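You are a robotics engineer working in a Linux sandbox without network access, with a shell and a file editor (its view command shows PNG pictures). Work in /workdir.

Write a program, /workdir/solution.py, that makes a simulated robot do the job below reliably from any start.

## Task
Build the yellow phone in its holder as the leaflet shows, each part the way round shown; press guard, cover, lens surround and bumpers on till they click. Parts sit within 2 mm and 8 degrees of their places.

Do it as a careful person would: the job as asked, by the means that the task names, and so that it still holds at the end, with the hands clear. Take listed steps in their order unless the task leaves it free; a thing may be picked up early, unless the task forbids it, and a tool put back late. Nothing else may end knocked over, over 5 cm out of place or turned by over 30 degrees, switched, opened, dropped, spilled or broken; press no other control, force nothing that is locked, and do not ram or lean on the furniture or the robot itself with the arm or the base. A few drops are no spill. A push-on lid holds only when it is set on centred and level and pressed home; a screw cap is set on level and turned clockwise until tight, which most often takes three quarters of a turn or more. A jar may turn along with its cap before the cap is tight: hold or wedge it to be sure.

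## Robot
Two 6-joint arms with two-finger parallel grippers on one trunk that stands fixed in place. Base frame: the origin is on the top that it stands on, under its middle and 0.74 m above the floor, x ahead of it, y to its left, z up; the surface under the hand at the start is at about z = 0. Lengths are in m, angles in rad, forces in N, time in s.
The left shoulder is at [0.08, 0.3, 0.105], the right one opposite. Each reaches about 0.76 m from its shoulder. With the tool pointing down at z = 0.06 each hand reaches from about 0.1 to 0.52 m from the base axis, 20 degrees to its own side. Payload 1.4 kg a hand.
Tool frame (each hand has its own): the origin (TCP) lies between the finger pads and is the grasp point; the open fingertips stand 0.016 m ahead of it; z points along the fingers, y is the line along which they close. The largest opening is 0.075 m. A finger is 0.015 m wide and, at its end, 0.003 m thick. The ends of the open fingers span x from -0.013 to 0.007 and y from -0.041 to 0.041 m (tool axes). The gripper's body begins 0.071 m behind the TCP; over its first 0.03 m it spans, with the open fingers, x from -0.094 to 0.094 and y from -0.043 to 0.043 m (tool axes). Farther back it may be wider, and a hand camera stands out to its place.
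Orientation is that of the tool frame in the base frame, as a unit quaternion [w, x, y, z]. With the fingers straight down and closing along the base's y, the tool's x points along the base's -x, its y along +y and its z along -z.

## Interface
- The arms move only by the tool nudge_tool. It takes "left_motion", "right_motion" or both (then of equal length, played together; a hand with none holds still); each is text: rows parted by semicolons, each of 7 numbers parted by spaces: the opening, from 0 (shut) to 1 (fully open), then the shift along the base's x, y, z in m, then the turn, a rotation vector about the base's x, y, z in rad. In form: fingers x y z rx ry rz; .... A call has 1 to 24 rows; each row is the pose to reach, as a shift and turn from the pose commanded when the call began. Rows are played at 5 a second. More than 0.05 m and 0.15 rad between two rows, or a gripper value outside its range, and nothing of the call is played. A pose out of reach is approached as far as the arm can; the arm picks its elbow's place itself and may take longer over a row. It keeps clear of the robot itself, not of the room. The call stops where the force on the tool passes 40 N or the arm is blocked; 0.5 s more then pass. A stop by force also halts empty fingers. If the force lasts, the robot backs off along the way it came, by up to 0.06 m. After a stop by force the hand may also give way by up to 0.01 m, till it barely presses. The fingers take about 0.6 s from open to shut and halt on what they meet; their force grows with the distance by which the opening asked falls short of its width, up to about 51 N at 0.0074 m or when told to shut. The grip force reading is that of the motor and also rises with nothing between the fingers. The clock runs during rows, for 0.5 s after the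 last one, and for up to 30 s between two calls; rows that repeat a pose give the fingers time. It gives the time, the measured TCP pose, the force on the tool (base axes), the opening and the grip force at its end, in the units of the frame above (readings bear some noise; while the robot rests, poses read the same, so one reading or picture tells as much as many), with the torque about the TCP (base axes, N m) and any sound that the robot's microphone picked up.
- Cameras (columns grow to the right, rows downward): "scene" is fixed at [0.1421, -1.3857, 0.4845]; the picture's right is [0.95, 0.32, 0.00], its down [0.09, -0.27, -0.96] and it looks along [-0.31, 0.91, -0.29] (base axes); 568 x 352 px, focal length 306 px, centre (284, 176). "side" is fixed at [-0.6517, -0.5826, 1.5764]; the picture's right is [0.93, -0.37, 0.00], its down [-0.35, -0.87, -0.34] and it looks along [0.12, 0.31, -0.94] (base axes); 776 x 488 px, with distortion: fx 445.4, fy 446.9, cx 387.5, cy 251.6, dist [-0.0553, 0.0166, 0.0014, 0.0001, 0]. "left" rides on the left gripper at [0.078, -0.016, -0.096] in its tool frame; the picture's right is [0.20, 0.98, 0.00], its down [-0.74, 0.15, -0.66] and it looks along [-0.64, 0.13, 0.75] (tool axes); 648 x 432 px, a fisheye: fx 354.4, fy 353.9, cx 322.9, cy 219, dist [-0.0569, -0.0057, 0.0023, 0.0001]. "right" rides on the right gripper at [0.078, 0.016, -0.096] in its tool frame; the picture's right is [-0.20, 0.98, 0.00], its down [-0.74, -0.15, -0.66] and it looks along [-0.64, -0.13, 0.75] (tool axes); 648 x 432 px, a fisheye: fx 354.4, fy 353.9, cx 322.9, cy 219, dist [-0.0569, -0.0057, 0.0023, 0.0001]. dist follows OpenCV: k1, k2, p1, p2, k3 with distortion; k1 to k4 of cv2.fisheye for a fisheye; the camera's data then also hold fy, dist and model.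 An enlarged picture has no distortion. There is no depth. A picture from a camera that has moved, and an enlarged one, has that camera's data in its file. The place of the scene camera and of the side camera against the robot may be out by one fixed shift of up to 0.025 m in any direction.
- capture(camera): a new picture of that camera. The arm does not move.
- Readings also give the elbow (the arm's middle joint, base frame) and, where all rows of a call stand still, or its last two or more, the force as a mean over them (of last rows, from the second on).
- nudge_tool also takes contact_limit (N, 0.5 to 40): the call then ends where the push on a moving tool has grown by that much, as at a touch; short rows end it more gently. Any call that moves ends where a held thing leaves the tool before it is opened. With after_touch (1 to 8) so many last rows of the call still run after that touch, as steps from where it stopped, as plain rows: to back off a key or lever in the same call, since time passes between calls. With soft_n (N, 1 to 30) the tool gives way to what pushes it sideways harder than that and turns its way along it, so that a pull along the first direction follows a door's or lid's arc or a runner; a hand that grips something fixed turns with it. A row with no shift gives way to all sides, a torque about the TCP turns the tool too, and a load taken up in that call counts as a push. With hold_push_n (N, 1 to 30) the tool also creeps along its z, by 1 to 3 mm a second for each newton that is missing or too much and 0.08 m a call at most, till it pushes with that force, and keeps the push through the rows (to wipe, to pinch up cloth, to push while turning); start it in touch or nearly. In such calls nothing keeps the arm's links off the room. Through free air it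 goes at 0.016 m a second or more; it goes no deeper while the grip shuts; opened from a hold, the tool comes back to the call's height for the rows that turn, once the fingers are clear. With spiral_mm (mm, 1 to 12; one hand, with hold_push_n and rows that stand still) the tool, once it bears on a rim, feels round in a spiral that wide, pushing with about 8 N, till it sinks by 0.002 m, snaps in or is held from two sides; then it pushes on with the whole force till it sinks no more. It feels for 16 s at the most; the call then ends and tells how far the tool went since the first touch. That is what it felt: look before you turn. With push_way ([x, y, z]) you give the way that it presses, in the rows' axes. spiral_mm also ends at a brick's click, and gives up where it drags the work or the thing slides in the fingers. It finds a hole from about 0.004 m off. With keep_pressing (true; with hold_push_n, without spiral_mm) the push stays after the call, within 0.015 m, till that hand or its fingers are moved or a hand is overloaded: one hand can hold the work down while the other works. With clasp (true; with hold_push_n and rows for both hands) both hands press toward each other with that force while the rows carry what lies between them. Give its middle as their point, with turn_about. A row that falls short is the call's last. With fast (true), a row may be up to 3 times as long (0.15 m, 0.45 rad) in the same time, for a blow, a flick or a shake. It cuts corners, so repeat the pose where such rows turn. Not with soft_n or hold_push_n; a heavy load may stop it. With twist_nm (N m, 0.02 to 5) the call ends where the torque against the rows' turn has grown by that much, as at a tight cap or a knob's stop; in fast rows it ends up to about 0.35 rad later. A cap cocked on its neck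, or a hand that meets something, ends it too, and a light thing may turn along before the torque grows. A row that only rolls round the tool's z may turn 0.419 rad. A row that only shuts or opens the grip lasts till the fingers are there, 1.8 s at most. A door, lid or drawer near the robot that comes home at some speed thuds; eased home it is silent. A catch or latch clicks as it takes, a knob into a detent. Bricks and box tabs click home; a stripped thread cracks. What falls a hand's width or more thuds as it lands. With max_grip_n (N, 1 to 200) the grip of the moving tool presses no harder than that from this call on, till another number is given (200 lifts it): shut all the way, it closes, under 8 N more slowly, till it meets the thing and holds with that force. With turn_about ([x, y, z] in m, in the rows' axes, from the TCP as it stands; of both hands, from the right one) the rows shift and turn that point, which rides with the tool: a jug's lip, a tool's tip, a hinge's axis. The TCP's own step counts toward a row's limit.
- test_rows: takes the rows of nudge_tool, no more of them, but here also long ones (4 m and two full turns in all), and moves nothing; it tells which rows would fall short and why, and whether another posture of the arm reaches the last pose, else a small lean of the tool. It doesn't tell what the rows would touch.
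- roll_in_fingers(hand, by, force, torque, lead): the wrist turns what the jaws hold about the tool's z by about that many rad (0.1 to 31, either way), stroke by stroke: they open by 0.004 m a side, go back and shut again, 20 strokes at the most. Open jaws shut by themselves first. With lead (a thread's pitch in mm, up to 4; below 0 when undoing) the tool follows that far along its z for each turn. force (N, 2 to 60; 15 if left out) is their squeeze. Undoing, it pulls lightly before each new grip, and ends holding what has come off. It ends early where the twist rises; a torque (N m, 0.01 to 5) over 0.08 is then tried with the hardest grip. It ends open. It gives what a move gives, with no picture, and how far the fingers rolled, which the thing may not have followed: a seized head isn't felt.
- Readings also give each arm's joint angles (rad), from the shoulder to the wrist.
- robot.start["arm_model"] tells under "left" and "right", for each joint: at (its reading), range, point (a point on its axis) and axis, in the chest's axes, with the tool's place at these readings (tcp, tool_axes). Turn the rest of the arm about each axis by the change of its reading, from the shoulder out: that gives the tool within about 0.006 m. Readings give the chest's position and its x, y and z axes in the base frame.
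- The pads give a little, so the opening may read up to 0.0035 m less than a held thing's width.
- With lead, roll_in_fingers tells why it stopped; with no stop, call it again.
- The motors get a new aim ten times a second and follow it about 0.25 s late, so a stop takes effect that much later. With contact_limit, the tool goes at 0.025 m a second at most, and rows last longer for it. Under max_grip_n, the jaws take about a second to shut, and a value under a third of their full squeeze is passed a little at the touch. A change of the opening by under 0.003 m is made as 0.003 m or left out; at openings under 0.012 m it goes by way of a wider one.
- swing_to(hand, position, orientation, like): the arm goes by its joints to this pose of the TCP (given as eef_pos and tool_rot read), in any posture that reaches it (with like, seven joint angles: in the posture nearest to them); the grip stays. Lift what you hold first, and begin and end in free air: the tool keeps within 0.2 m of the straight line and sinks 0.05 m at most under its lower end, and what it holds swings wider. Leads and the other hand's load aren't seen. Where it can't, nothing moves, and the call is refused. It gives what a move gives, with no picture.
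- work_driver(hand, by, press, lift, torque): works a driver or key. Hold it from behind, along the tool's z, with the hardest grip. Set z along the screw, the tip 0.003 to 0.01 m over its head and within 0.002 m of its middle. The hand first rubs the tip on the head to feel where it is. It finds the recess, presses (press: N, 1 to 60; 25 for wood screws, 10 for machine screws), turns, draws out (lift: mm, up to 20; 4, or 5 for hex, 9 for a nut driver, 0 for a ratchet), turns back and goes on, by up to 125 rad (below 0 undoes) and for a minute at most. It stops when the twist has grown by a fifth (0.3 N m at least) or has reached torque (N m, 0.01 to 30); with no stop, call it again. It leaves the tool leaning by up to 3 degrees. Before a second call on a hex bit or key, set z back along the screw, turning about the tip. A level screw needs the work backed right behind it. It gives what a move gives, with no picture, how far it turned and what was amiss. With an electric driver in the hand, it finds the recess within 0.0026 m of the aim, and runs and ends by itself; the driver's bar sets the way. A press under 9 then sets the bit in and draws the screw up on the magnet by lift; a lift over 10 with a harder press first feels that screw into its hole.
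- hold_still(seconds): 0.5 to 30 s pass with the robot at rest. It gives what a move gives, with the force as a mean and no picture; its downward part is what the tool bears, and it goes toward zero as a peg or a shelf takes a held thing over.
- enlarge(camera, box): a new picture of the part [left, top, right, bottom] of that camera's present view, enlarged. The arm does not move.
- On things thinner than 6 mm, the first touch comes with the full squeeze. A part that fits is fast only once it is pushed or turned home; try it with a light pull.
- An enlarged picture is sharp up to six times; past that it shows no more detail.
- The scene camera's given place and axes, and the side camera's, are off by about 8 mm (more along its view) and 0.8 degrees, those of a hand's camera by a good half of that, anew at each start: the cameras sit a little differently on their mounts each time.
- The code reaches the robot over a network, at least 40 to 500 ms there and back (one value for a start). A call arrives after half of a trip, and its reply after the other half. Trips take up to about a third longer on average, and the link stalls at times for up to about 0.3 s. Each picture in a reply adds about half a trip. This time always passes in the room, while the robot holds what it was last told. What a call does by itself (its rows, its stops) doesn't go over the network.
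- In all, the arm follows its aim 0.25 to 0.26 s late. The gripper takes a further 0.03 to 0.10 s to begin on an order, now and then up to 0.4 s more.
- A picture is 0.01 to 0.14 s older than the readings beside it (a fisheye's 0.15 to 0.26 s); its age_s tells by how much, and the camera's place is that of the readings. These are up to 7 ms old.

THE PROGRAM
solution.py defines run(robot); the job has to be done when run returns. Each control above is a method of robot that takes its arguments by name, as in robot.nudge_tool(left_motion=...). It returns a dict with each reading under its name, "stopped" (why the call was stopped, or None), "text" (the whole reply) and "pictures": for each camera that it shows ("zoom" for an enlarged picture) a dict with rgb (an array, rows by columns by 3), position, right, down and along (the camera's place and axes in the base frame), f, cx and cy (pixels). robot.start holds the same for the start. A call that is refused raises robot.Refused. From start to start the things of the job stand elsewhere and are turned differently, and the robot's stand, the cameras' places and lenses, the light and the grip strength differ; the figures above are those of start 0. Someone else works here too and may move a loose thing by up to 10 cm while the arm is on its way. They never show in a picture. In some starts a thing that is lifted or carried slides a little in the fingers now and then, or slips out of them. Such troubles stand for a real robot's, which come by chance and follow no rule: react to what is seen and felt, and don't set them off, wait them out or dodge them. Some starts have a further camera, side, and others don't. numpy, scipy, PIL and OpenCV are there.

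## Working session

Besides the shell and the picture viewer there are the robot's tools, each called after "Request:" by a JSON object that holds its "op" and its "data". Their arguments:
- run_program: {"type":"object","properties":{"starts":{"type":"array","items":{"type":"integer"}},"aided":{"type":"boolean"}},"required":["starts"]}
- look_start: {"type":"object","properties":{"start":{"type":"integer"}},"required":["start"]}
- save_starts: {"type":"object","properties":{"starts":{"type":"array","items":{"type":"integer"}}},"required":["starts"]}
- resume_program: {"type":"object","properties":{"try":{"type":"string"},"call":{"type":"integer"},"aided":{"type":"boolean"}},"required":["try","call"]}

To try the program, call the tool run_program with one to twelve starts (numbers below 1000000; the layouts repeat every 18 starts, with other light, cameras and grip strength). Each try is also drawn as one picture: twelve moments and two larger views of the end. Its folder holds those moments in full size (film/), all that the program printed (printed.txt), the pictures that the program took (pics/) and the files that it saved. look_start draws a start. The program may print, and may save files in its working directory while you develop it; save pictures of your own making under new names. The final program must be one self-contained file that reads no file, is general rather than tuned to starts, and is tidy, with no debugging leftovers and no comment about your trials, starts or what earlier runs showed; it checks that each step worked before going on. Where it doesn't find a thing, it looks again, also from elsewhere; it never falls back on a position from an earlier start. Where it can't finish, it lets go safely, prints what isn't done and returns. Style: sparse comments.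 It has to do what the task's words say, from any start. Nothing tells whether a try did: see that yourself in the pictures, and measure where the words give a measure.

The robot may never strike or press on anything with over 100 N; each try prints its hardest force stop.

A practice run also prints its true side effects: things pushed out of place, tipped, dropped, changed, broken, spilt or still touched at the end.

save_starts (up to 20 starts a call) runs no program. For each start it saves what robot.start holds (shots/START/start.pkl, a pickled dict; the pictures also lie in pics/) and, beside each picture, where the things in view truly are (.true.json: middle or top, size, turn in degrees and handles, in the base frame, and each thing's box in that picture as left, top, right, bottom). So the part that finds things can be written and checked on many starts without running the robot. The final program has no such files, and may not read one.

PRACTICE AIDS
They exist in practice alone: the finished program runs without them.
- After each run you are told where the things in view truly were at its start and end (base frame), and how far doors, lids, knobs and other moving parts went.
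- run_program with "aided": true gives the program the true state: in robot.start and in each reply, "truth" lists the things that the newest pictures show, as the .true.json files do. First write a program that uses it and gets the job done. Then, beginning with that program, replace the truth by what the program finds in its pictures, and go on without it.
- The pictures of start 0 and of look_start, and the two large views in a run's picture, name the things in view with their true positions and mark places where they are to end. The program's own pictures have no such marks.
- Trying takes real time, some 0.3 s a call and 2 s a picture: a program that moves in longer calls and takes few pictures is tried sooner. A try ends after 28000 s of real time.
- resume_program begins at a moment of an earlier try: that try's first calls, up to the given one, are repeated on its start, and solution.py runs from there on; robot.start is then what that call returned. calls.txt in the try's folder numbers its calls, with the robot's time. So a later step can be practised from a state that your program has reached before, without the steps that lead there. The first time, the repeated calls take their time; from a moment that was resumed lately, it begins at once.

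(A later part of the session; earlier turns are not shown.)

```bash
cd /workdir && cat src/e_arm.py
```

```text
TIP = pose(16.85 * Z)
OPEN, CRUISE = 75.0, 42.0


def reading_pose(reply, side):
    w, x, y, z = reply[side + '_tool_rot']
    return pose(np.array(reply[side + '_eef_pos']) * 1000, Rotation.from_quat([x, y, z, w]).as_matrix()) @ TIP


class Chain:
    """The joints of one arm, as read. Works on stacks of postures too."""

    def __init__(self, start, side):
        m = {k: np.array(v) for k, v in start['arm_model'][side].items()}
        self.used = norm(m['axis']) > 0.5
        self.zero, self.limits = m['at'][self.used], m['range'][self.used]
        chest = np.array(start['chest position']) * 1000
        self.points, self.axes = m['point'][self.used] * 1000 + chest, unit(m['axis'][self.used])
        self.tool = pose(m['tcp'] * 1000 + chest, Rotation.from_matrix(m['tool_axes'].T).as_matrix()) @ TIP

    def forward(self, q):
        """The tool's pose and its Jacobian."""
        T = pose(np.zeros(q.shape[:-1] + (3,)))
        axes, points = [], []
        for i, (axis, point) in enumerate(zip(self.axes, self.points)):
            axes.append(T[..., :3, :3] @ axis)
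            points.append(T[..., :3, :3] @ point + T[..., :3, 3])
            R = turn(axis * (q[..., i:i + 1] - self.zero[i]))
            T = T @ pose(point - R @ point, R)
        T = T @ self.tool
        columns = [np.concatenate([np.cross(a, T[..., :3, 3] - p), a], -1) for a, p in zip(axes, points)]
        return T, np.stack(columns, -1)

    def inverse(self, T, q=None):
        """Joint angles for T, and whether they reach it."""
        if q is None:
            q = np.zeros(T.shape[:-2] + (6,)) + self.zero
            wrist = (T @ (inv(self.tool) @ np.r_[self.points[5], 1]))[..., :3] - self.points[0]
            bearing = np.arctan2(wrist[..., 1], wrist[..., 0])
            roll = np.arctan2(-T[..., 0, 1], T[..., 1, 1]) - bearing
            q[..., 0] = bearing * self.axes[0, 2]
            q[..., 5] = ((roll + np.pi) % (2 * np.pi) - np.pi) * np.sign(self.axes[5, 2])
        for _ in range(16):
            now, J = self.forward(q)
            scale = np.array([1, 1, 1, 200, 200, 200])
            miss, J = gap(T, now) * scale, J * scale[:, None]
            if abs(miss).max() < 0.005:
                break
            Jt = np.swapaxes(J, -1, -2)
            step = np.linalg.solve(Jt @ J + 4 * np.eye(6), Jt @ miss[..., None])[..., 0]
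            q = q + step * np.minimum(1, 0.4 / (abs(step).max(-1, keepdims=True) + 1e-9))
        return q, abs(miss).max(-1) < 0.1

    def margin(self, q):
        """The angle left to a joint's limit or to the stretched elbow."""
        return np.minimum(np.minimum(q - self.limits[:, 0], self.limits[:, 1] - q).min(-1), (q[..., 2] - 0.5) / 2)

    def room(self, q):
        """Roughly, the room left between the hand and the robot's own body."""
        T = self.forward(q)[0]
        hand = np.array([(0, 0, 0), (0, 0, -62), (94, 0, -105), (-94, 0, -105)]) @ np.swapaxes(T[..., :3, :3], -1, -2)
        hand += T[..., None, :3, 3]
        own, trunk, other = (norm(hand[..., :2] - self.points[0, :2] * (k * k, k)) for k in (1, 0, -1))
        room = np.minimum(own - (84, 118, 72, 100), np.minimum(trunk - 115, other - (84, 98, 72, 116)))
        return np.maximum(room, hand[..., 2] - 200).min(-1)


class Arm:
    """One arm with its camera. Poses are true ones, in the work axes."""

    # Joint offsets, sag of the three pitch joints, the camera's turn on its mount, the base's shift.
    DOUBT = np.r_[8 * DEG, [3 * DEG] * 5, [4 * DEG / 1000] * 3, [0.4 * DEG] * 3, 40, 40, 2]

    def __init__(self, robot, side, relief):
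        self.robot, self.side, self.relief = robot, side, relief
        self.out = 1 if side == 'left' else -1
        self.chain = Chain(robot.start, side)
        self.lens = {k: v for k, v in robot.start['pictures'][side].items() if k != 'rgb'}
        self.lens_pose = inv(reading_pose(robot.start, side)) @ self.picture_pose(self.lens)
        self.base = pose()
        self.errors = np.zeros(len(self.DOUBT))
        self.sightings, self.barred = [], []
        self.balance = [np.array([0.455, 1, 1.43])]
        self.local = np.zeros(6)
        self.grip, self.load = OPEN, None
        self.parked = self.clicked = self.height_known = False
        self.note(robot.start)
        self.aim = self.read

    @staticmethod
    def picture_pose(p):
        return pose(p['position'] * 1000, Rotation.from_matrix(np.c_[p['right'], p['down'], p['along']]).as_matrix())

    def note(self, reply):
        self.reply = reply
        joints = np.array(reply[self.side + '_joint angles'])[self.chain.used]
        self.read = reading_pose(reply, self.side)
        # The joints give the orientation more finely than the rounded quaternion.
        self.read[:3, :3] = self.chain.forward(joints)[0][:3, :3]
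        self.q = self.chain.inverse(self.read, joints)[0]
        self.opening = reply[self.side + '_opening'] * 1000
        self.force = np.array(reply[self.side + '_ft_force'])
        self.clicked |= any('heard' in line and ('snap' in line or 'click' in line) for line in reply['text'].split('\n'))

    def bend(self, q, errors):
        bend = np.zeros(q.shape) + errors[:6]
        bend[..., 1:4] += errors[6:9] * self.chain.forward(q)[1][..., 2, 1:4]
        return bend

    def true_pose(self, q, errors):
        return self.base @ pose(errors[12:]) @ self.chain.forward(q + self.bend(q, errors))[0]

    def mount(self, errors):
        return pose(R=turn(errors[9:12])) @ self.lens_pose

    @property
    def tool(self):
        return shifted(self.true_pose(self.q, self.errors), self.local[:3], self.local[3:])

    @property
    def camera(self):
        return self.tool @ self.mount(self.errors)

    @property
    def shoulder(self):
        return apply(self.base, self.chain.points[0] * (1, 1, 0))

    def joints_for(self, T):
        """The readings at which the tool truly is at T, and their margin to the limits."""
        T = inv(self.base @ pose(self.errors[12:])) @ shifted(T, -self.local[:3], -self.local[3:])
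        true, reached = self.chain.inverse(T)
        q = true - self.bend(true - self.bend(true, self.errors), self.errors)
        return q, np.where(reached, self.chain.margin(q), -9)

    def ease(self, T):
        """The margin at poses, to the robot's body too; there is none near a pose that the robot would not take."""
        q, margin = self.joints_for(T)
        margin = np.minimum(margin, self.chain.room(q) / 200)
        for bar in self.barred:
            margin[(norm(T[:, :2, 3] - bar[:2, 3]) < 25) & ((T * bar)[:, :3, :3].sum((1, 2)) > 2.85)] = -9
        return margin

    def ahead(self, points):
        """Which points lie in front of the robot's own body."""
        points = apply(inv(self.base), points)[..., :2]
        return (points[..., 0] > 105) & (norm(abs(points) - abs(self.chain.points[0, :2])) > 75)

    def bar(self, T):
        self.barred.append(T)
        raise Trouble(f'the {self.side} hand did not get to {T[:3, 3].round()}')

    def calibrate(self):
        """Fits the arm's errors to the camera poses that were seen."""
        q, seen, weights = (np.array(column) for column in zip(*self.sightings))

        def misses(errors):
            tools = self.true_pose(q, errors)
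            miss = weights @ gap(seen @ inv(self.mount(errors)), tools)[..., None]
            return np.r_[miss.ravel(), errors / self.DOUBT]

        self.errors = least_squares(misses, self.errors, x_scale=self.DOUBT, loss='soft_l1', f_scale=2.5).x

    def rows(self, path, grip):
        steps = gap(np.array(path) @ inv(TIP), self.aim @ inv(TIP)) / [1000, 1000, 1000, 1, 1, 1]
        return {self.side + '_motion': ';'.join(' '.join(f'{v:.5f}' for v in (grip / OPEN, *step)) for step in steps)}

    def allows(self, poses, grip):
        """Asks the robot whether the hand can go through these poses."""
        q, margins = self.joints_for(poses)
        return margins.min() > 0 and 'short' not in self.robot.test_rows(**self.rows(self.chain.forward(q)[0], grip))['text']

    def play(self, path, grip=None, **options):
        """Plays read poses as rows, and keeps track of what is commanded."""
        self.grip = self.grip if grip is None else grip
        self.note(self.robot.nudge_tool(**self.rows(path, self.grip), **options))
        whole = not (self.reply['stopped'] or 'out of reach' in self.reply['text'])
        self.aim, self.parked = path[-1] if whole else self.read, False
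        if self.load and self.opening < self.load.width / 2:
            self.load.part.T, part, self.load = self.tool @ self.load.hold, self.load.part, None
            raise Slipped(part)
        return whole

    def reading_for(self, T):
        q, margin = self.joints_for(T)
        if margin < -0.1:
            raise Trouble(f'the {self.side} hand cannot reach {T[..., :3, 3].round()}')
        return self.chain.forward(q)[0]

    def line(self, T, grip=None, pace=30.0, rest=0, **options):
        """A short straight move."""
        step = gap(self.reading_for(T), self.aim)
        n = int(np.clip(np.ceil(max(norm(step[:3]) / pace, norm(step[3:]) / 0.12)), 1, 24 - rest))
        path = [shifted(self.aim, *(step * k / n).reshape(2, 3)) for k in range(1, n + 1)]
        return self.play(path + path[-1:] * rest, grip, **options)

    def travel(self, T, grip=None, rest=1):
        """A move by the joints that sinks no lower than its ends and climbs over what is in the way."""
        self.local = np.zeros(6)
        outline = np.vstack([hand_points(0, self.opening, 2)] + ([self.load.outline] if self.load else []))
        goal, share = self.reading_for(T), np.linspace(0, 1, 200)
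        for _ in range(4):
            q0, q1 = self.chain.inverse(self.aim, self.q)[0], self.chain.inverse(goal)[0]
            q = q0 + (q1 - q0) * share[:, None]
            true = self.true_pose(q, self.errors)
            rise = true[0, 2, 3] + (true[-1, 2, 3] - true[0, 2, 3]) * share - true[:, 2, 3]
            need = self.relief.lift(shifted(true, rise[:, None] * Z), outline, COVER_TOP + 5) + 4
            climb = np.clip((need - 200 * abs(share - share[:, None])).max(1), 0, 400 * np.minimum(share, 1 - share))
            path = shifted(self.chain.forward(q)[0], (rise + climb)[:, None] * Z)
            steps = gap(path[1:] @ inv(TIP), path[:-1] @ inv(TIP))
            length = np.r_[0, np.cumsum(np.maximum(norm(steps[:, :3]) / (30 if self.load else 42), norm(steps[:, 3:]) / 0.12))]
            n = max(int(np.ceil(length[-1])), 1)
            rows = list(path[np.searchsorted(length, length[-1] * np.arange(1, n) / n)]) + [goal] * (1 + rest)
            if self.play(rows[:24], grip) and len(rows) <= 24:
                return
        self.bar(T)

    def rise(self, height, grip=None, pace=12.0):
        """Draws the hand up, keeping the fingers in their own planes."""
        way = Z - self.tool[:3, 1] * self.tool[2, 1]
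        poses = shifted(self.tool, np.linspace(1, 0.1, 10)[:, None] * height * way / way[2])
        self.line(poses[np.argmax(self.joints_for(poses)[1] > -0.02)], grip, pace)

    def circle(self, T, radii, rise=0.7):
        """Goes round T at the given radii."""
        angles = np.arange(len(radii)) * np.pi / 2
        ways = np.c_[np.cos(angles), np.sin(angles), rise * np.cos(angles + 1)] * np.array(radii)[:, None]
        return self.play(list(shifted(self.reading_for(T), ways)))

    def settle(self, T, within=0.45, rise=0.7, radius=4.0):
        """Comes to rest at T; dying circles free the joints from their friction.

        A lasting miss is taken for sag and made up for, unless that does not help, as when the hand is caught.
        """
        sag = np.zeros((2, 3))
        for k in range(4):
            self.circle(T, np.linspace(radius, 0, 16), rise)
            miss = gap(self.aim, self.read).reshape(2, 3)
            if norm(miss[0]) < within:
                return True
            if miss[0, 2] < -2.8 or k and norm(miss[0]) > 1.6 and norm(sag[0]) > 1:
                self.aim = shifted(self.aim, *sag)
                return False
            step = miss / (1 + 2.25 / (miss[0] @ miss[0]))
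            self.aim, sag = shifted(self.aim, *-step), sag + step
        return True

    def fingers(self, grip, **options):
        return self.play([self.aim] * 2, grip, **options)

    def look(self, point=None, radius=40.0):
        """A picture of the whole view, or an enlarged one of so many mm round a point."""
        if point is None:
            return View(self.robot.capture(camera=self.side)['pictures'][self.side], self.camera)
        whole = View(self.lens, self.camera)
        size = np.array(self.robot.start['pictures'][self.side]['rgb'].shape[1::-1])
        half = np.clip(radius * whole.f[0] / norm(point - whole.eye), 54, 200)
        middle = np.clip(whole.project(np.asarray(point, float)), half, size - half)
        area = [int(v) for v in (*(middle - half), *(middle + half))]
        return View(self.robot.enlarge(camera=self.side, box=area)['pictures']['zoom'], self.camera)

    def hand_solids(self, tool=None, margin=0.5):
        return placed(finger_solids(self.opening, margin), self.tool if tool is None else tool)

    def hand_hulls(self, tool):
        return [apply(tool, points) for points in finger_hulls(self.opening, 0.3)]

    def find_fingers(self):
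        """Sets the camera's place on the hand from a picture of the open fingers."""
        view = self.look(self.tool[:3, 3], 64)
        view.T = self.lens_pose
        points, tangents, outward = finger_edges(OPEN)

        def contrast(inner, _, outer):
            return (outer - inner).mean(-1) * (inner.max(-1) < 150)

        def edges(T):
            return apply(T, points), tangents @ T[:3, :3].T, outward @ T[:3, :3].T, np.ones(len(points)), contrast

        shifts = np.mgrid[-15:16:1.5, -15:16:1.5, -27:28:3].reshape(3, -1).T @ view.T[:3, :3].T
        image = view.smooth(0.5 * view.pixels_per_mm(0 * Z))
        inner, outer = (sample(image, view.project(points + side * outward + shifts[:, None])) for side in (-1.2, 1.2))
        scores = np.clip(contrast(inner, None, outer), -20, 25).mean(1)
        doubt = doubt_in(view.T, (5, 5, 9), [0.45] * 3)
        best = max((Fit(view, edges, pose(shift), doubt, (3, 2, 1, 0.6, 0.4), pose()) for shift in shifts[np.argsort(-scores)[:6]]),
                   key=lambda fit: fit.support)
        trace('fingers %.2f' % best.support, best.T[:3, 3] @ view.T[:3, :3])  #DBG
        if best.support > 0.7:
            self.lens_pose = inv(best.T) @ self.lens_pose
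        return best.support > 0.7

    def fit_rig(self, view, doubt, reaches, trust=(1, 0.2, 0), covered=False, others=()):
        """The tool's pose that puts the rim, the mat's edge and its grid where the view shows them."""
        tool, hand = view.T @ inv(self.mount(self.errors)), finger_solids(self.opening, 0.7)

        def edges(A):
            T = A @ inv(tool)
            eye = apply(inv(T), view.eye)
            sets = rim_edges(eye, covered), mat_edges(eye), GRID
            rows = np.vstack([np.c_[s, np.full(len(s), k)] for k, s in enumerate(sets) if trust[k]])
            points = apply(T, rows[:, :3])
            rows = rows[view.inside(view.project(points)) & (unit(points - view.eye) @ view.T[:3, 2] > 0.65)]
            rows = rows[~hidden(rows[:, :3], eye, placed(hand, inv(T) @ tool) + list(others))]
            normals, kind = rows[:, 3:6] @ T[:3, :3].T, rows[:, 6].astype(int)
            return (apply(T, rows[:, :3]), np.cross(T[:3, 2], normals), normals, np.array(trust)[kind],
                    rig_contrast(kind))

        fit = Fit(view, edges, tool, doubt, reaches, grain=0.2 if trust[2] else 0)
        fit.T = tool @ inv(fit.T) @ tool
        return fit

    def note_sighting(self, fit):
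        """Adds a pose that was seen to the calibration."""
        play = np.diag([0.6, 0.6, 0.4, 0.12 * DEG, 0.12 * DEG, 0.12 * DEG]) ** 2
        seen = inv(fit.information + np.diag([1e-4] * 3 + [1] * 3))
        self.sightings.append((self.q, fit.T @ self.mount(self.errors), np.linalg.cholesky(inv(play + seen)).T))
        self.calibrate()
```

```bash
cd /workdir && cat src/i_sight.py
```

```text
# Per colour: log brightness against the mat's, log red / green, log blue / green; then their spreads.
TINTS = np.array([
    (-0.05, -0.72, 0.34, 0.35, 0.07, 0.05), (-0.85, -0.06, 0.05, 0.22, 0.07, 0.08), (-0.45, -0.07, 0.05, 0.2, 0.05, 0.05),
    (0.27, -0.05, 0.02, 0.25, 0.05, 0.045), (0.12, 0.04, -0.12, 0.35, 0.035, 0.035), (0.0, -0.03, 0.01, 0.17, 0.05, 0.045),
    (0.47, -0.02, -0.01, 0.18, 0.04, 0.04), (-0.28, 0.82, -0.03, 0.22, 0.15, 0.12), (-0.1, 0.52, -0.95, 0.25, 0.09, 0.24),
    (-0.2, 0.36, -0.68, 0.25, 0.08, 0.2), (-0.12, 0.19, -0.8, 0.25, 0.06, 0.16), (-0.52, -0.92, -0.42, 0.25, 0.17, 0.1),
    (-0.43, -0.48, 0.64, 0.25, 0.1, 0.1)])
BLUE_MAT = 0
ALL_COLOURS = range(len(TINTS))


def tint_density(tint, colour, side):
    """The log density of a colour; side faces are darker, and bluer above the mat."""
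    mean, spread = TINTS[colour, :3], np.diag(TINTS[colour, 3:] ** 2)
    if side:
        bounce = np.array([-0.06, -0.19, 0.14])
        mean, spread = mean + bounce - 0.42 * X, 1.3 * spread + np.outer(bounce, bounce)
    root = np.linalg.cholesky(inv(spread)).T
    far = cv2.transform(tint, np.c_[root, -root @ mean])
    return np.float32(np.log(np.linalg.det(root))) - 4.5 * np.log1p(cv2.transform(far * far, np.ones((1, 3)) / 6))


def measure_tint(view, balance):
    """Brightness and colour of each pixel, freed from the light; the mat in view updates the balance."""
    rgb = view.smooth(0.7)
    small = rgb[4::8, 4::8]
    r, g, b = np.moveaxis(small, -1, 0) + 1
    mat = (g > 1.6 * r) & (b > 1.12 * g) & (b < 1.7 * g) & (g > 40) & (b < 250)
    if mat.sum() > 300:
        balance.append(np.median(small[mat] / g[mat, None], 0))
    gains = ((0.455, 1, 1.43) / np.median(balance, 0)).astype(np.float32)
    r, g, b = np.moveaxis(small * gains, -1, 0) + 1
    table = (abs(r / g - 1.04) < 0.05) & (abs(b / g - 0.88) < 0.05)
    weight = (mat | table).astype(np.float32) + 1e-6
    light = np.log(g / np.where(table, 1.19, 1)).astype(np.float32)
    overall = (light * weight).sum() / weight.sum()
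    near = [cv2.GaussianBlur(a, (0, 0), 7) for a in (weight * (light - overall), weight)]
    light = cv2.resize(overall + near[0] / (near[1] + 0.05), rgb.shape[1::-1])
    logs = np.log(rgb * gains * (120 / np.exp(light))[..., None] + 8) - np.float32(np.log(128))
    return cv2.transform(logs, np.array([[1 / 3] * 3, [1, -1, 0], [0, -1, 1]]))


def fit_part(view, kind, T, doubt, reaches, others=(), prior=None):
    def edges(T):
        points, tangents, outward, rim, _ = kind.shape.visible_edges(T, view.eye, others)
        return points, tangents, outward, np.where(rim, 1, 0.5), lambda inner, _, outer: norm(
            (inner - outer) * np.sqrt(200 / (inner + outer + 20).mean(-1, keepdims=True)))

    return Fit(view, edges, T, doubt, reaches, prior)


def attitudes(kind, leaning):
    """The orientations to try for a part."""
    if leaning:
        k = np.arange(120) + 0.5
        tips = np.arccos(1 - k / 60)[:, None] * np.c_[np.cos(2.4 * k), np.sin(2.4 * k), 0 * k]
        spins = np.arange(0, 360 / (kind.symmetry or 360), 15) * DEG
        return (turn(tips)[:, None] @ turn(Z * spins[:, None])).reshape(-1, 3, 3)
    sides = [(0 * X, kind.symmetry or 360), (np.pi * X, kind.symmetry or 360)]
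    if kind.chunky:
        sides += [(np.pi / 2 * axis, 1) for axis in (X, Y)[:1 + (kind.symmetry == 2)]]
    step = 10 if kind.radius < 20 else 5
    return np.array([turn(Z * yaw * DEG) @ turn(tip) for tip, n in sides for yaw in np.arange(0, 360 / n, step)])


class Sight:
    """Looks for parts in a view, against what is known to be there already."""

    def __init__(self, view, arm, bench, without=()):
        self.view, self.arm, self.bench, self.without = view, arm, bench, without
        self.relief = bench.relief(*without)
        self.hand = arm.hand_solids(view.T @ inv(arm.mount(arm.errors)))
        self.known = np.zeros(view.rgb.shape[:2], np.uint16)
        for points, colours, alone in bench.scenery(without):
            self.mark(points, colours, alone)
        for points in arm.hand_hulls(view.T @ inv(arm.mount(arm.errors))):
            self.mark(points, ALL_COLOURS)
        tint = measure_tint(view, arm.balance)
        self.density = np.empty((2, len(TINTS), *self.known.shape), np.float16)
        for side, colour in np.ndindex(self.density.shape[:2]):
            self.density[side, colour] = tint_density(tint, colour, side)
        self.weigh()

    def mark(self, points, colours, alone=False):
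        """Notes the colours that a known thing brings into the picture."""
        points = points[unit(points - self.view.eye) @ self.view.T[:3, 2] > 0.1]
        if len(points) > 2:
            mask = np.zeros(self.known.shape, np.uint8)
            cv2.fillConvexPoly(mask, cv2.convexHull(self.view.project(points).astype(np.int32)), 1)
            mask = (mask if alone else cv2.dilate(mask, np.ones((7, 7), np.uint8))) > 0
            self.known[mask] = sum(1 << c for c in set(colours)) | self.known[mask] * (not alone)

    def weigh(self):
        ground = np.maximum(self.density[0, [BLUE_MAT, TABLE]].astype(np.float32).max(0), 0.5)
        for c in ALL_COLOURS:
            ground = np.where(self.known & (1 << c), np.maximum(ground, self.density[:, c].astype(np.float32).max(0)), ground)
        self.evidence = np.empty_like(self.density)
        for side, colour in np.ndindex(self.density.shape[:2]):
            self.evidence[side, colour] = np.clip((self.density[side, colour] - ground) / 3, -1, 1)
        self.evidence[:, :, self.known == sum(1 << c for c in ALL_COLOURS)] = 0
        # Metal that does not face up mirrors whatever is near.
        self.evidence[1, [SILVER, GOLD]] = np.maximum(self.evidence[0, [SILVER, GOLD]], -0.15)
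        self.evidence[..., [0, -1], :] = self.evidence[..., [0, -1]] = 0

    def agree(self, colours, up, uv, table=None):
        """The evidence for colours at pixels."""
        h, w = self.known.shape
        u, v = np.clip(uv[..., 0] + 0.5, 0, w - 1).astype(int), np.clip(uv[..., 1] + 0.5, 0, h - 1).astype(int)
        return (self.evidence if table is None else table).ravel()[(((up < 0.8) * len(TINTS) + colours) * h + v) * w + u]

    def clues(self, kind, middle, size):
        """Points whose surroundings show the colours of a part."""
        axes = [np.arange(-s / 2, s / 2, 1.5) for s in size]
        points = np.stack(np.meshgrid(*axes, [0], indexing='ij'), -1)[:, :, 0] + (*middle[:2], MAT_TOP + 4)
        best = self.evidence[:, kind.colours].astype(np.float32).max((0, 1))
        found = np.maximum(sample(cv2.blur(best, (3, 3)), self.view.project(points)), 0) * self.view.sees(points)
        mean = cv2.GaussianBlur(found.astype(np.float32), (0, 0), kind.radius / 3.3)
        peak = (mean == cv2.dilate(mean, np.ones((int(kind.radius) // 2 * 2 + 1,) * 2))) & (mean > 0.12)
        alone = mean - cv2.GaussianBlur(mean, (0, 0), kind.radius / 1.2)
        peak &= (alone > 0.05) & self.arm.ahead(points) & (abs(points[..., 1]) < 400)
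        return points[peak][np.argsort(-alone[peak])]

    def rests(self, kind, point, R):
        """The poses on the ray through a point in which a part, turned by R, rests on something."""
        under = -((kind.hull - kind.middle) @ R[2]).min()
        levels = np.arange(32, -1, -0.25)
        ray = (point - self.view.eye) / (point - self.view.eye)[2]
        ground = self.relief.at(point + ray * (levels + under - point[2])[:, None])
        levels = set(ground[abs(ground - levels) < 0.2])
        if MAT_TOP in levels and not kind.chunky and R[2, 2] > 0.99:
            levels.add(STAND)
        if np.float32(PARTITION) in levels:
            levels.add(FLOOR)
        return [pose(point + ray * (z + under - point[2]) - R @ kind.middle, R) for z in levels]

    def colour_scores(self, kind, faces, R, point, steps, offsets=0):
        """How much of the picture a part explains, for each step from the point and each orientation."""
        normals = faces[:, 3:6] @ np.swapaxes(R, 1, 2)
        weight = faces[:, 6] * np.maximum(normals @ unit(self.view.eye - point), 0)
        shown = np.argsort(-weight, 1)[:, :len(faces) * 6 // 10]
        uv = self.view.project((faces[shown, :3] - kind.middle) @ np.swapaxes(R, 1, 2) + point + offsets)
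        weight, up = np.take_along_axis(weight, shown, 1), np.take_along_axis(normals[..., 2], shown, 1)
        shifts = self.view.project(point + steps) - self.view.project(point)
        return np.array([(weight * self.agree(faces[shown, 7].astype(int), up, uv + s)).sum(1) for s in shifts])

    def lattice(self, n, spread):
        return np.stack(np.mgrid[-n:n + 1, -n:n + 1], -1).reshape(-1, 2) * spread / n @ self.view.T[:3, :2].T

    def guesses(self, kind, point, spread, R, axes, most):
        """The distinct poses near a point that fit the colours best, refined by turns about the axes."""
        steps = self.lattice(4 if len(R) < 400 else 3, spread)
        scores = self.colour_scores(kind, kind.sparse, R, point, steps)
        least = max(0.6 * scores.max(), 0.03 * np.prod(kind.size[:2]))
        while scores.max() > least and (most := most - 1) >= 0:
            k, m = np.unravel_index(scores.argmax(), scores.shape)
            scores[:, (R * R[m]).sum((1, 2)) > 2.6] = 0
            middle, best = point + steps[k], R[m]
            for size in (1, 0.6, 0.35):
                turns = turn(np.vstack([0 * Z, axes, -axes]) * size * 9 * DEG / max(kind.radius / 15, 1)) @ best
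                fine = self.lattice(1, size * spread / 6)
                near = self.colour_scores(kind, kind.shape.faces, turns, middle, fine)
                k, m = np.unravel_index(near.argmax(), near.shape)
                middle, best = middle + fine[k], turns[m]
            yield middle, best

    def judge(self, kind, T, doubt, reaches, prior=None):
        """A part fitted to the edges, with how much of the picture it explains and how well."""
        others = self.hand + self.bench.solids(T[:3, 3], 25 + kind.radius, *self.without)
        fit = fit_part(self.view, kind, T, doubt, reaches, others, prior)
        part = Part(kind, fit.T)
        part.covariance = fit.covariance
        points, area, colours, up = kind.shape.visible_faces(fit.T, self.view.eye, others)
        uv = self.view.project(points)
        area = area * self.view.inside(uv)
        colour = area @ self.agree(colours, up, uv)
        part.share, part.support = colour / (area.sum() + 0.2 * np.prod(kind.size[:2])), fit.support
        own = np.max([self.agree(c, up, uv, self.density) for c in kind.colours], 0)
        misplaced = (area * (up > 0.8)) @ np.minimum(own - self.agree(colours, up, uv, self.density), 2)
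        part.worth = colour - 0.8 * misplaced + 2.5 * fit.count * kind.step * (2 * fit.support - 0.6)
        if not part.flat and np.ptp(self.relief.at(apply(fit.T, 1.2 * kind.hull))) < 1:
            part.worth -= 0.3 * abs(part.worth)  # Nothing is known there that it could lean on.
        if part.middle[0] > MAT.at[0] + MAT.half[0] + 5 and part.bottom > MAT_TOP:
            part.worth = part.support = 0  # Only a drawing in the leaflet.
        return part

    def facing(self, part):
        return unit(self.view.eye - part.middle) @ part.T[:3, 2]

    def closed_end_shows(self, bumper):
        """The closed end of a bumper is of one even colour; the other has the hole."""
        T = self.laid(BUMPER, bumper.T if self.facing(bumper) > 0 else BUMPER.twins(bumper.T)[0]).T
        angles = np.arange(0, 360, 15)[:, None] * DEG
        rings = np.hstack([np.cos(angles), np.sin(angles), 0 * angles]) * np.array([1, 1.9, 2.8])[:, None, None]
        red = sample(self.view.smooth(0.7), self.view.project(apply(T, rings + BUMPER.size[2] * Z)))[..., 0]
        trace('  even %.2f facing %.2f' % (np.percentile(red, 12) / np.percentile(red, 85), self.facing(bumper)))  #DBG
        return np.percentile(red, 12) > 0.76 * np.percentile(red, 85)

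    def laid(self, kind, T):
        doubt = doubt_in(pose(), (1.5, 1.5, 0.2), (0.2, 0.2, 5))
        return self.judge(kind, T, doubt, kind.step * np.array([2, 1.2, 0.7, 0.4]))

    def lying(self, kind, point, spread, most=3):
        """The best fits of a part that lies flat near a point."""
        return [self.laid(kind, T) for middle, R in self.guesses(kind, point, spread, attitudes(kind, False), Z[None], most)
                for T in self.rests(kind, middle, R)]

    def follow(self, part, spread, doubt, axis=Z):
        """A part found again near its pose; it may have turned a little about the axis."""
        kind = part.kind
        turns = turn(axis * np.arange(-2, 3)[:, None] * 8 * DEG / max(kind.radius / 15, 1)) @ part.T[:3, :3]
        starts = [part.T] + [pose(middle - R @ kind.middle, R)
                             for middle, R in self.guesses(kind, part.middle, spread, turns, axis[None], 1)]
        reaches = kind.step * np.array([2, 1.2, 0.7, 0.4])
        return by_worth(self.judge(kind, T, doubt, reaches, part.T) for T in starts)[0]

    def propped(self, kind, T):
        """A free fit, moved along the line of sight till the part touches what is under it."""
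        T = self.judge(kind, T, doubt_in(pose(), (2, 2, 2), (10, 10, 10)), kind.step * np.array([2.5, 1.6, 1])).T
        ray = unit(apply(T, kind.middle) - self.view.eye)
        poses = shifted(T, np.arange(-25, 25, 0.25)[:, None] * ray)
        T = poses[np.argmax(self.relief.lift(poses, kind.shape.faces[:, :3]) > 0.4)]
        return self.judge(kind, T, doubt_in(pose(), (1, 1, 0.3), (5, 5, 5)), (1, 0.7, 0.4))

    def leaning(self, kind, point, most):
        """Fits of a part that stands on the table near a point and leans on the mat's edge."""
        edge = max(MAT.planes()[:-2], key=lambda plane: plane @ np.r_[point, 1])
        out, away = edge[:3], edge @ np.r_[point, 1]
        if not (kind.chunky and -15 < away < 25):
            return []
        R = attitudes(kind, True)
        body = (kind.shape.edges[::2, :3] - kind.middle) @ np.swapaxes(R, 1, 2)
        across, low = body @ out, body[..., 2].min(1, keepdims=True)
        offsets = -np.where(body[..., 2] < low + MAT_TOP, across, 0).min(1, keepdims=True) * out - (low + MAT_TOP) * Z
        stable = np.where(body[..., 2] < low + 1, across, -9).max(1) > 1
        R, offsets = R[stable], offsets[stable]
        start = np.r_[(point - away * out)[:2], MAT_TOP]
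        steps = np.arange(-12, 12.1, 1.2)[:, None] * np.cross(Z, out)
        scores = self.colour_scores(kind, kind.sparse, R, start, steps, offsets[:, None])
        starts = pose(start + steps[scores.argmax(0)] + offsets - R @ kind.middle, R)[np.argsort(-scores.max(0))]
        doubt = doubt_in(pose(), (1.5, 1.5, 0.5), (8, 8, 8))
        return by_worth(self.judge(kind, T, doubt, kind.step * np.array([3, 2, 1.2, 0.7, 0.4]))
                        for T in starts[:most * (scores.max() > 0.04 * np.prod(kind.size[:2]))])

    def with_twins(self, parts):
        parts = by_worth(parts)
        return by_worth(parts + [self.laid(part.kind, T) for part in parts[:2] for T in part.kind.twins(part.T)])

    def examine(self, kinds, last):
        """Fits of these kinds of part where one was last, best first; leaning ones too if none lies clearly flat."""
        point, spread = last.middle, 4 + last.kind.radius / 8
        found = [self.laid(last.kind, place) for place in last.kind.places if norm(place[:3, 3] - point) < 20]
        found = self.with_twins(found + [part for kind in kinds for part in self.lying(kind, point, spread, 5)])
        if not found or found[0].support < 0.8:
            found += [part for part in sift(self, [last.kind], point, (50, 50)) if part.sure]
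            found = by_worth(found)
        if not found or found[0].support < 0.8:
            starts = [(part.kind, part.T) for part in found[:2]] + [
                (last.kind, shifted(last.T, step)) for step in self.lattice(1, 3)] + [
                (kind, pose(middle - R @ kind.middle, R)) for kind in kinds if kind.chunky
                for middle, R in self.guesses(kind, point, spread, attitudes(kind, True), np.eye(3), 10)]
            found += [self.propped(*start) for start in starts]
            found += [part for kind in kinds for part in self.leaning(kind, point, 40)[:3]]
        return [part for part in self.with_twins(found)
                if not any(known.kind is part.kind and overlap(part, known) for known in self.bench.parts)]


def agreed(sights, parts):
    """The fits that all the sights together bear out best, each as the last sight shows it."""
    for part in parts:
        doubt = doubt_in(pose(), (1.5, 1.5, 0.2), (0.2, 0.2, 4)) if part.flat else doubt_in(pose(), (1.5, 1.5, 0.7), [4] * 3)
        fits = [part]
        for sight in sights:
            fits.append(sight.judge(part.kind, fits[-1].T, doubt, part.kind.step * np.array([3, 2, 1.2, 0.7, 0.4])))
            if not part.flat:
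                doubt = fits[-1].covariance + doubt_in(pose(), (0.7, 0.7, 0.5), [1] * 3)
        fits[-1].worth = np.mean([fit.worth for fit in fits[1:]])
        fits[-1].support = np.mean([fit.support for fit in fits[1:]])
        yield fits[-1]


def plain(part, sights):
    """Whether the sights leave no doubt how the part lies."""
    usual = part.T[2, 2] > 0.5 or len(sights) > 1
    return part.flat and part.sure and part.support > (0.65 if usual else 0.8) and (
        part.kind is not BUMPER or max(abs(sight.facing(part)) for sight in sights) > 0.35)


def by_worth(parts):
    """The parts, best first; one that lies in an unusual way has to be clearly better."""
    return sorted(parts, key=lambda part: -part.worth * (0.85 if not part.flat else 1 if part.T[2, 2] > 0.9 else 0.93))


def find_leaflet(views):
    """The pose of the leaflet's foot, where the paper begins behind the mat, or None."""
    steps, count = 0, 0
    for view in views:
        colours, points, seen = view.from_above((225, 0, LEAFLET_FOOT), (110, 640), 1.0)
        light = np.log(colours[..., 0] + 10)
        seen = seen[4:] & seen[:-4] & (norm(points[4:] - view.eye) < 400)
        steps += np.clip(light[4:] - light[:-4], -0.1, 0.3) * (colours[:-4, :, 2] < 1.15 * colours[:-4, :, 0]) * seen
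        count += seen
    steps = (steps - 0.1 * count) / np.maximum(count, 1)
    best = 20, None
    for slope in np.arange(-0.1, 0.1, 0.004):
        rows = np.arange(len(steps))[:, None] + (slope * points[0, :, 1]).round().astype(int)
        sums = np.take_along_axis(steps, np.clip(rows, 0, len(steps) - 1), 0).cumsum(1)
        score = sums[:, 420:] - sums[:, :-420]
        score[np.argmax(score.max(1) > 0.6 * score.max()) + 3:] = 0
        i, j = np.unravel_index(score.argmax(), score.shape)
        if score[i, j] > best[0]:
            foot = pose((points[i + 2, 0, 0], 0, 0), turn(-Z * slope))
            best = score[i, j], foot @ pose(Y * points[0, j + 210, 1])
    return best[1]


def overlap(a, b):
    """Whether two found parts claim the same room."""
    def inside(p, q):
        return (abs(apply(inv(p.T), q.middle) - p.kind.middle) < p.kind.middle + p.kind.size * (0.5, 0.5, 0) + 4).all()
    return inside(a, b) or inside(b, a)


def sift(sight, kinds, middle, size, leaning=False):
    """All fits of these kinds of part that a view suggests."""
    found = []
    for kind in kinds:
        for point in sight.clues(kind, middle, size)[:6 if kind.radius < 15 else 2]:
            found += sight.lying(kind, point, 3 + kind.radius / 4)
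            if leaning:
                found += sight.leaning(kind, point, 20)[:1]
    return [part for part in found if part.share > 0.1 and part.support > 0.25]
```

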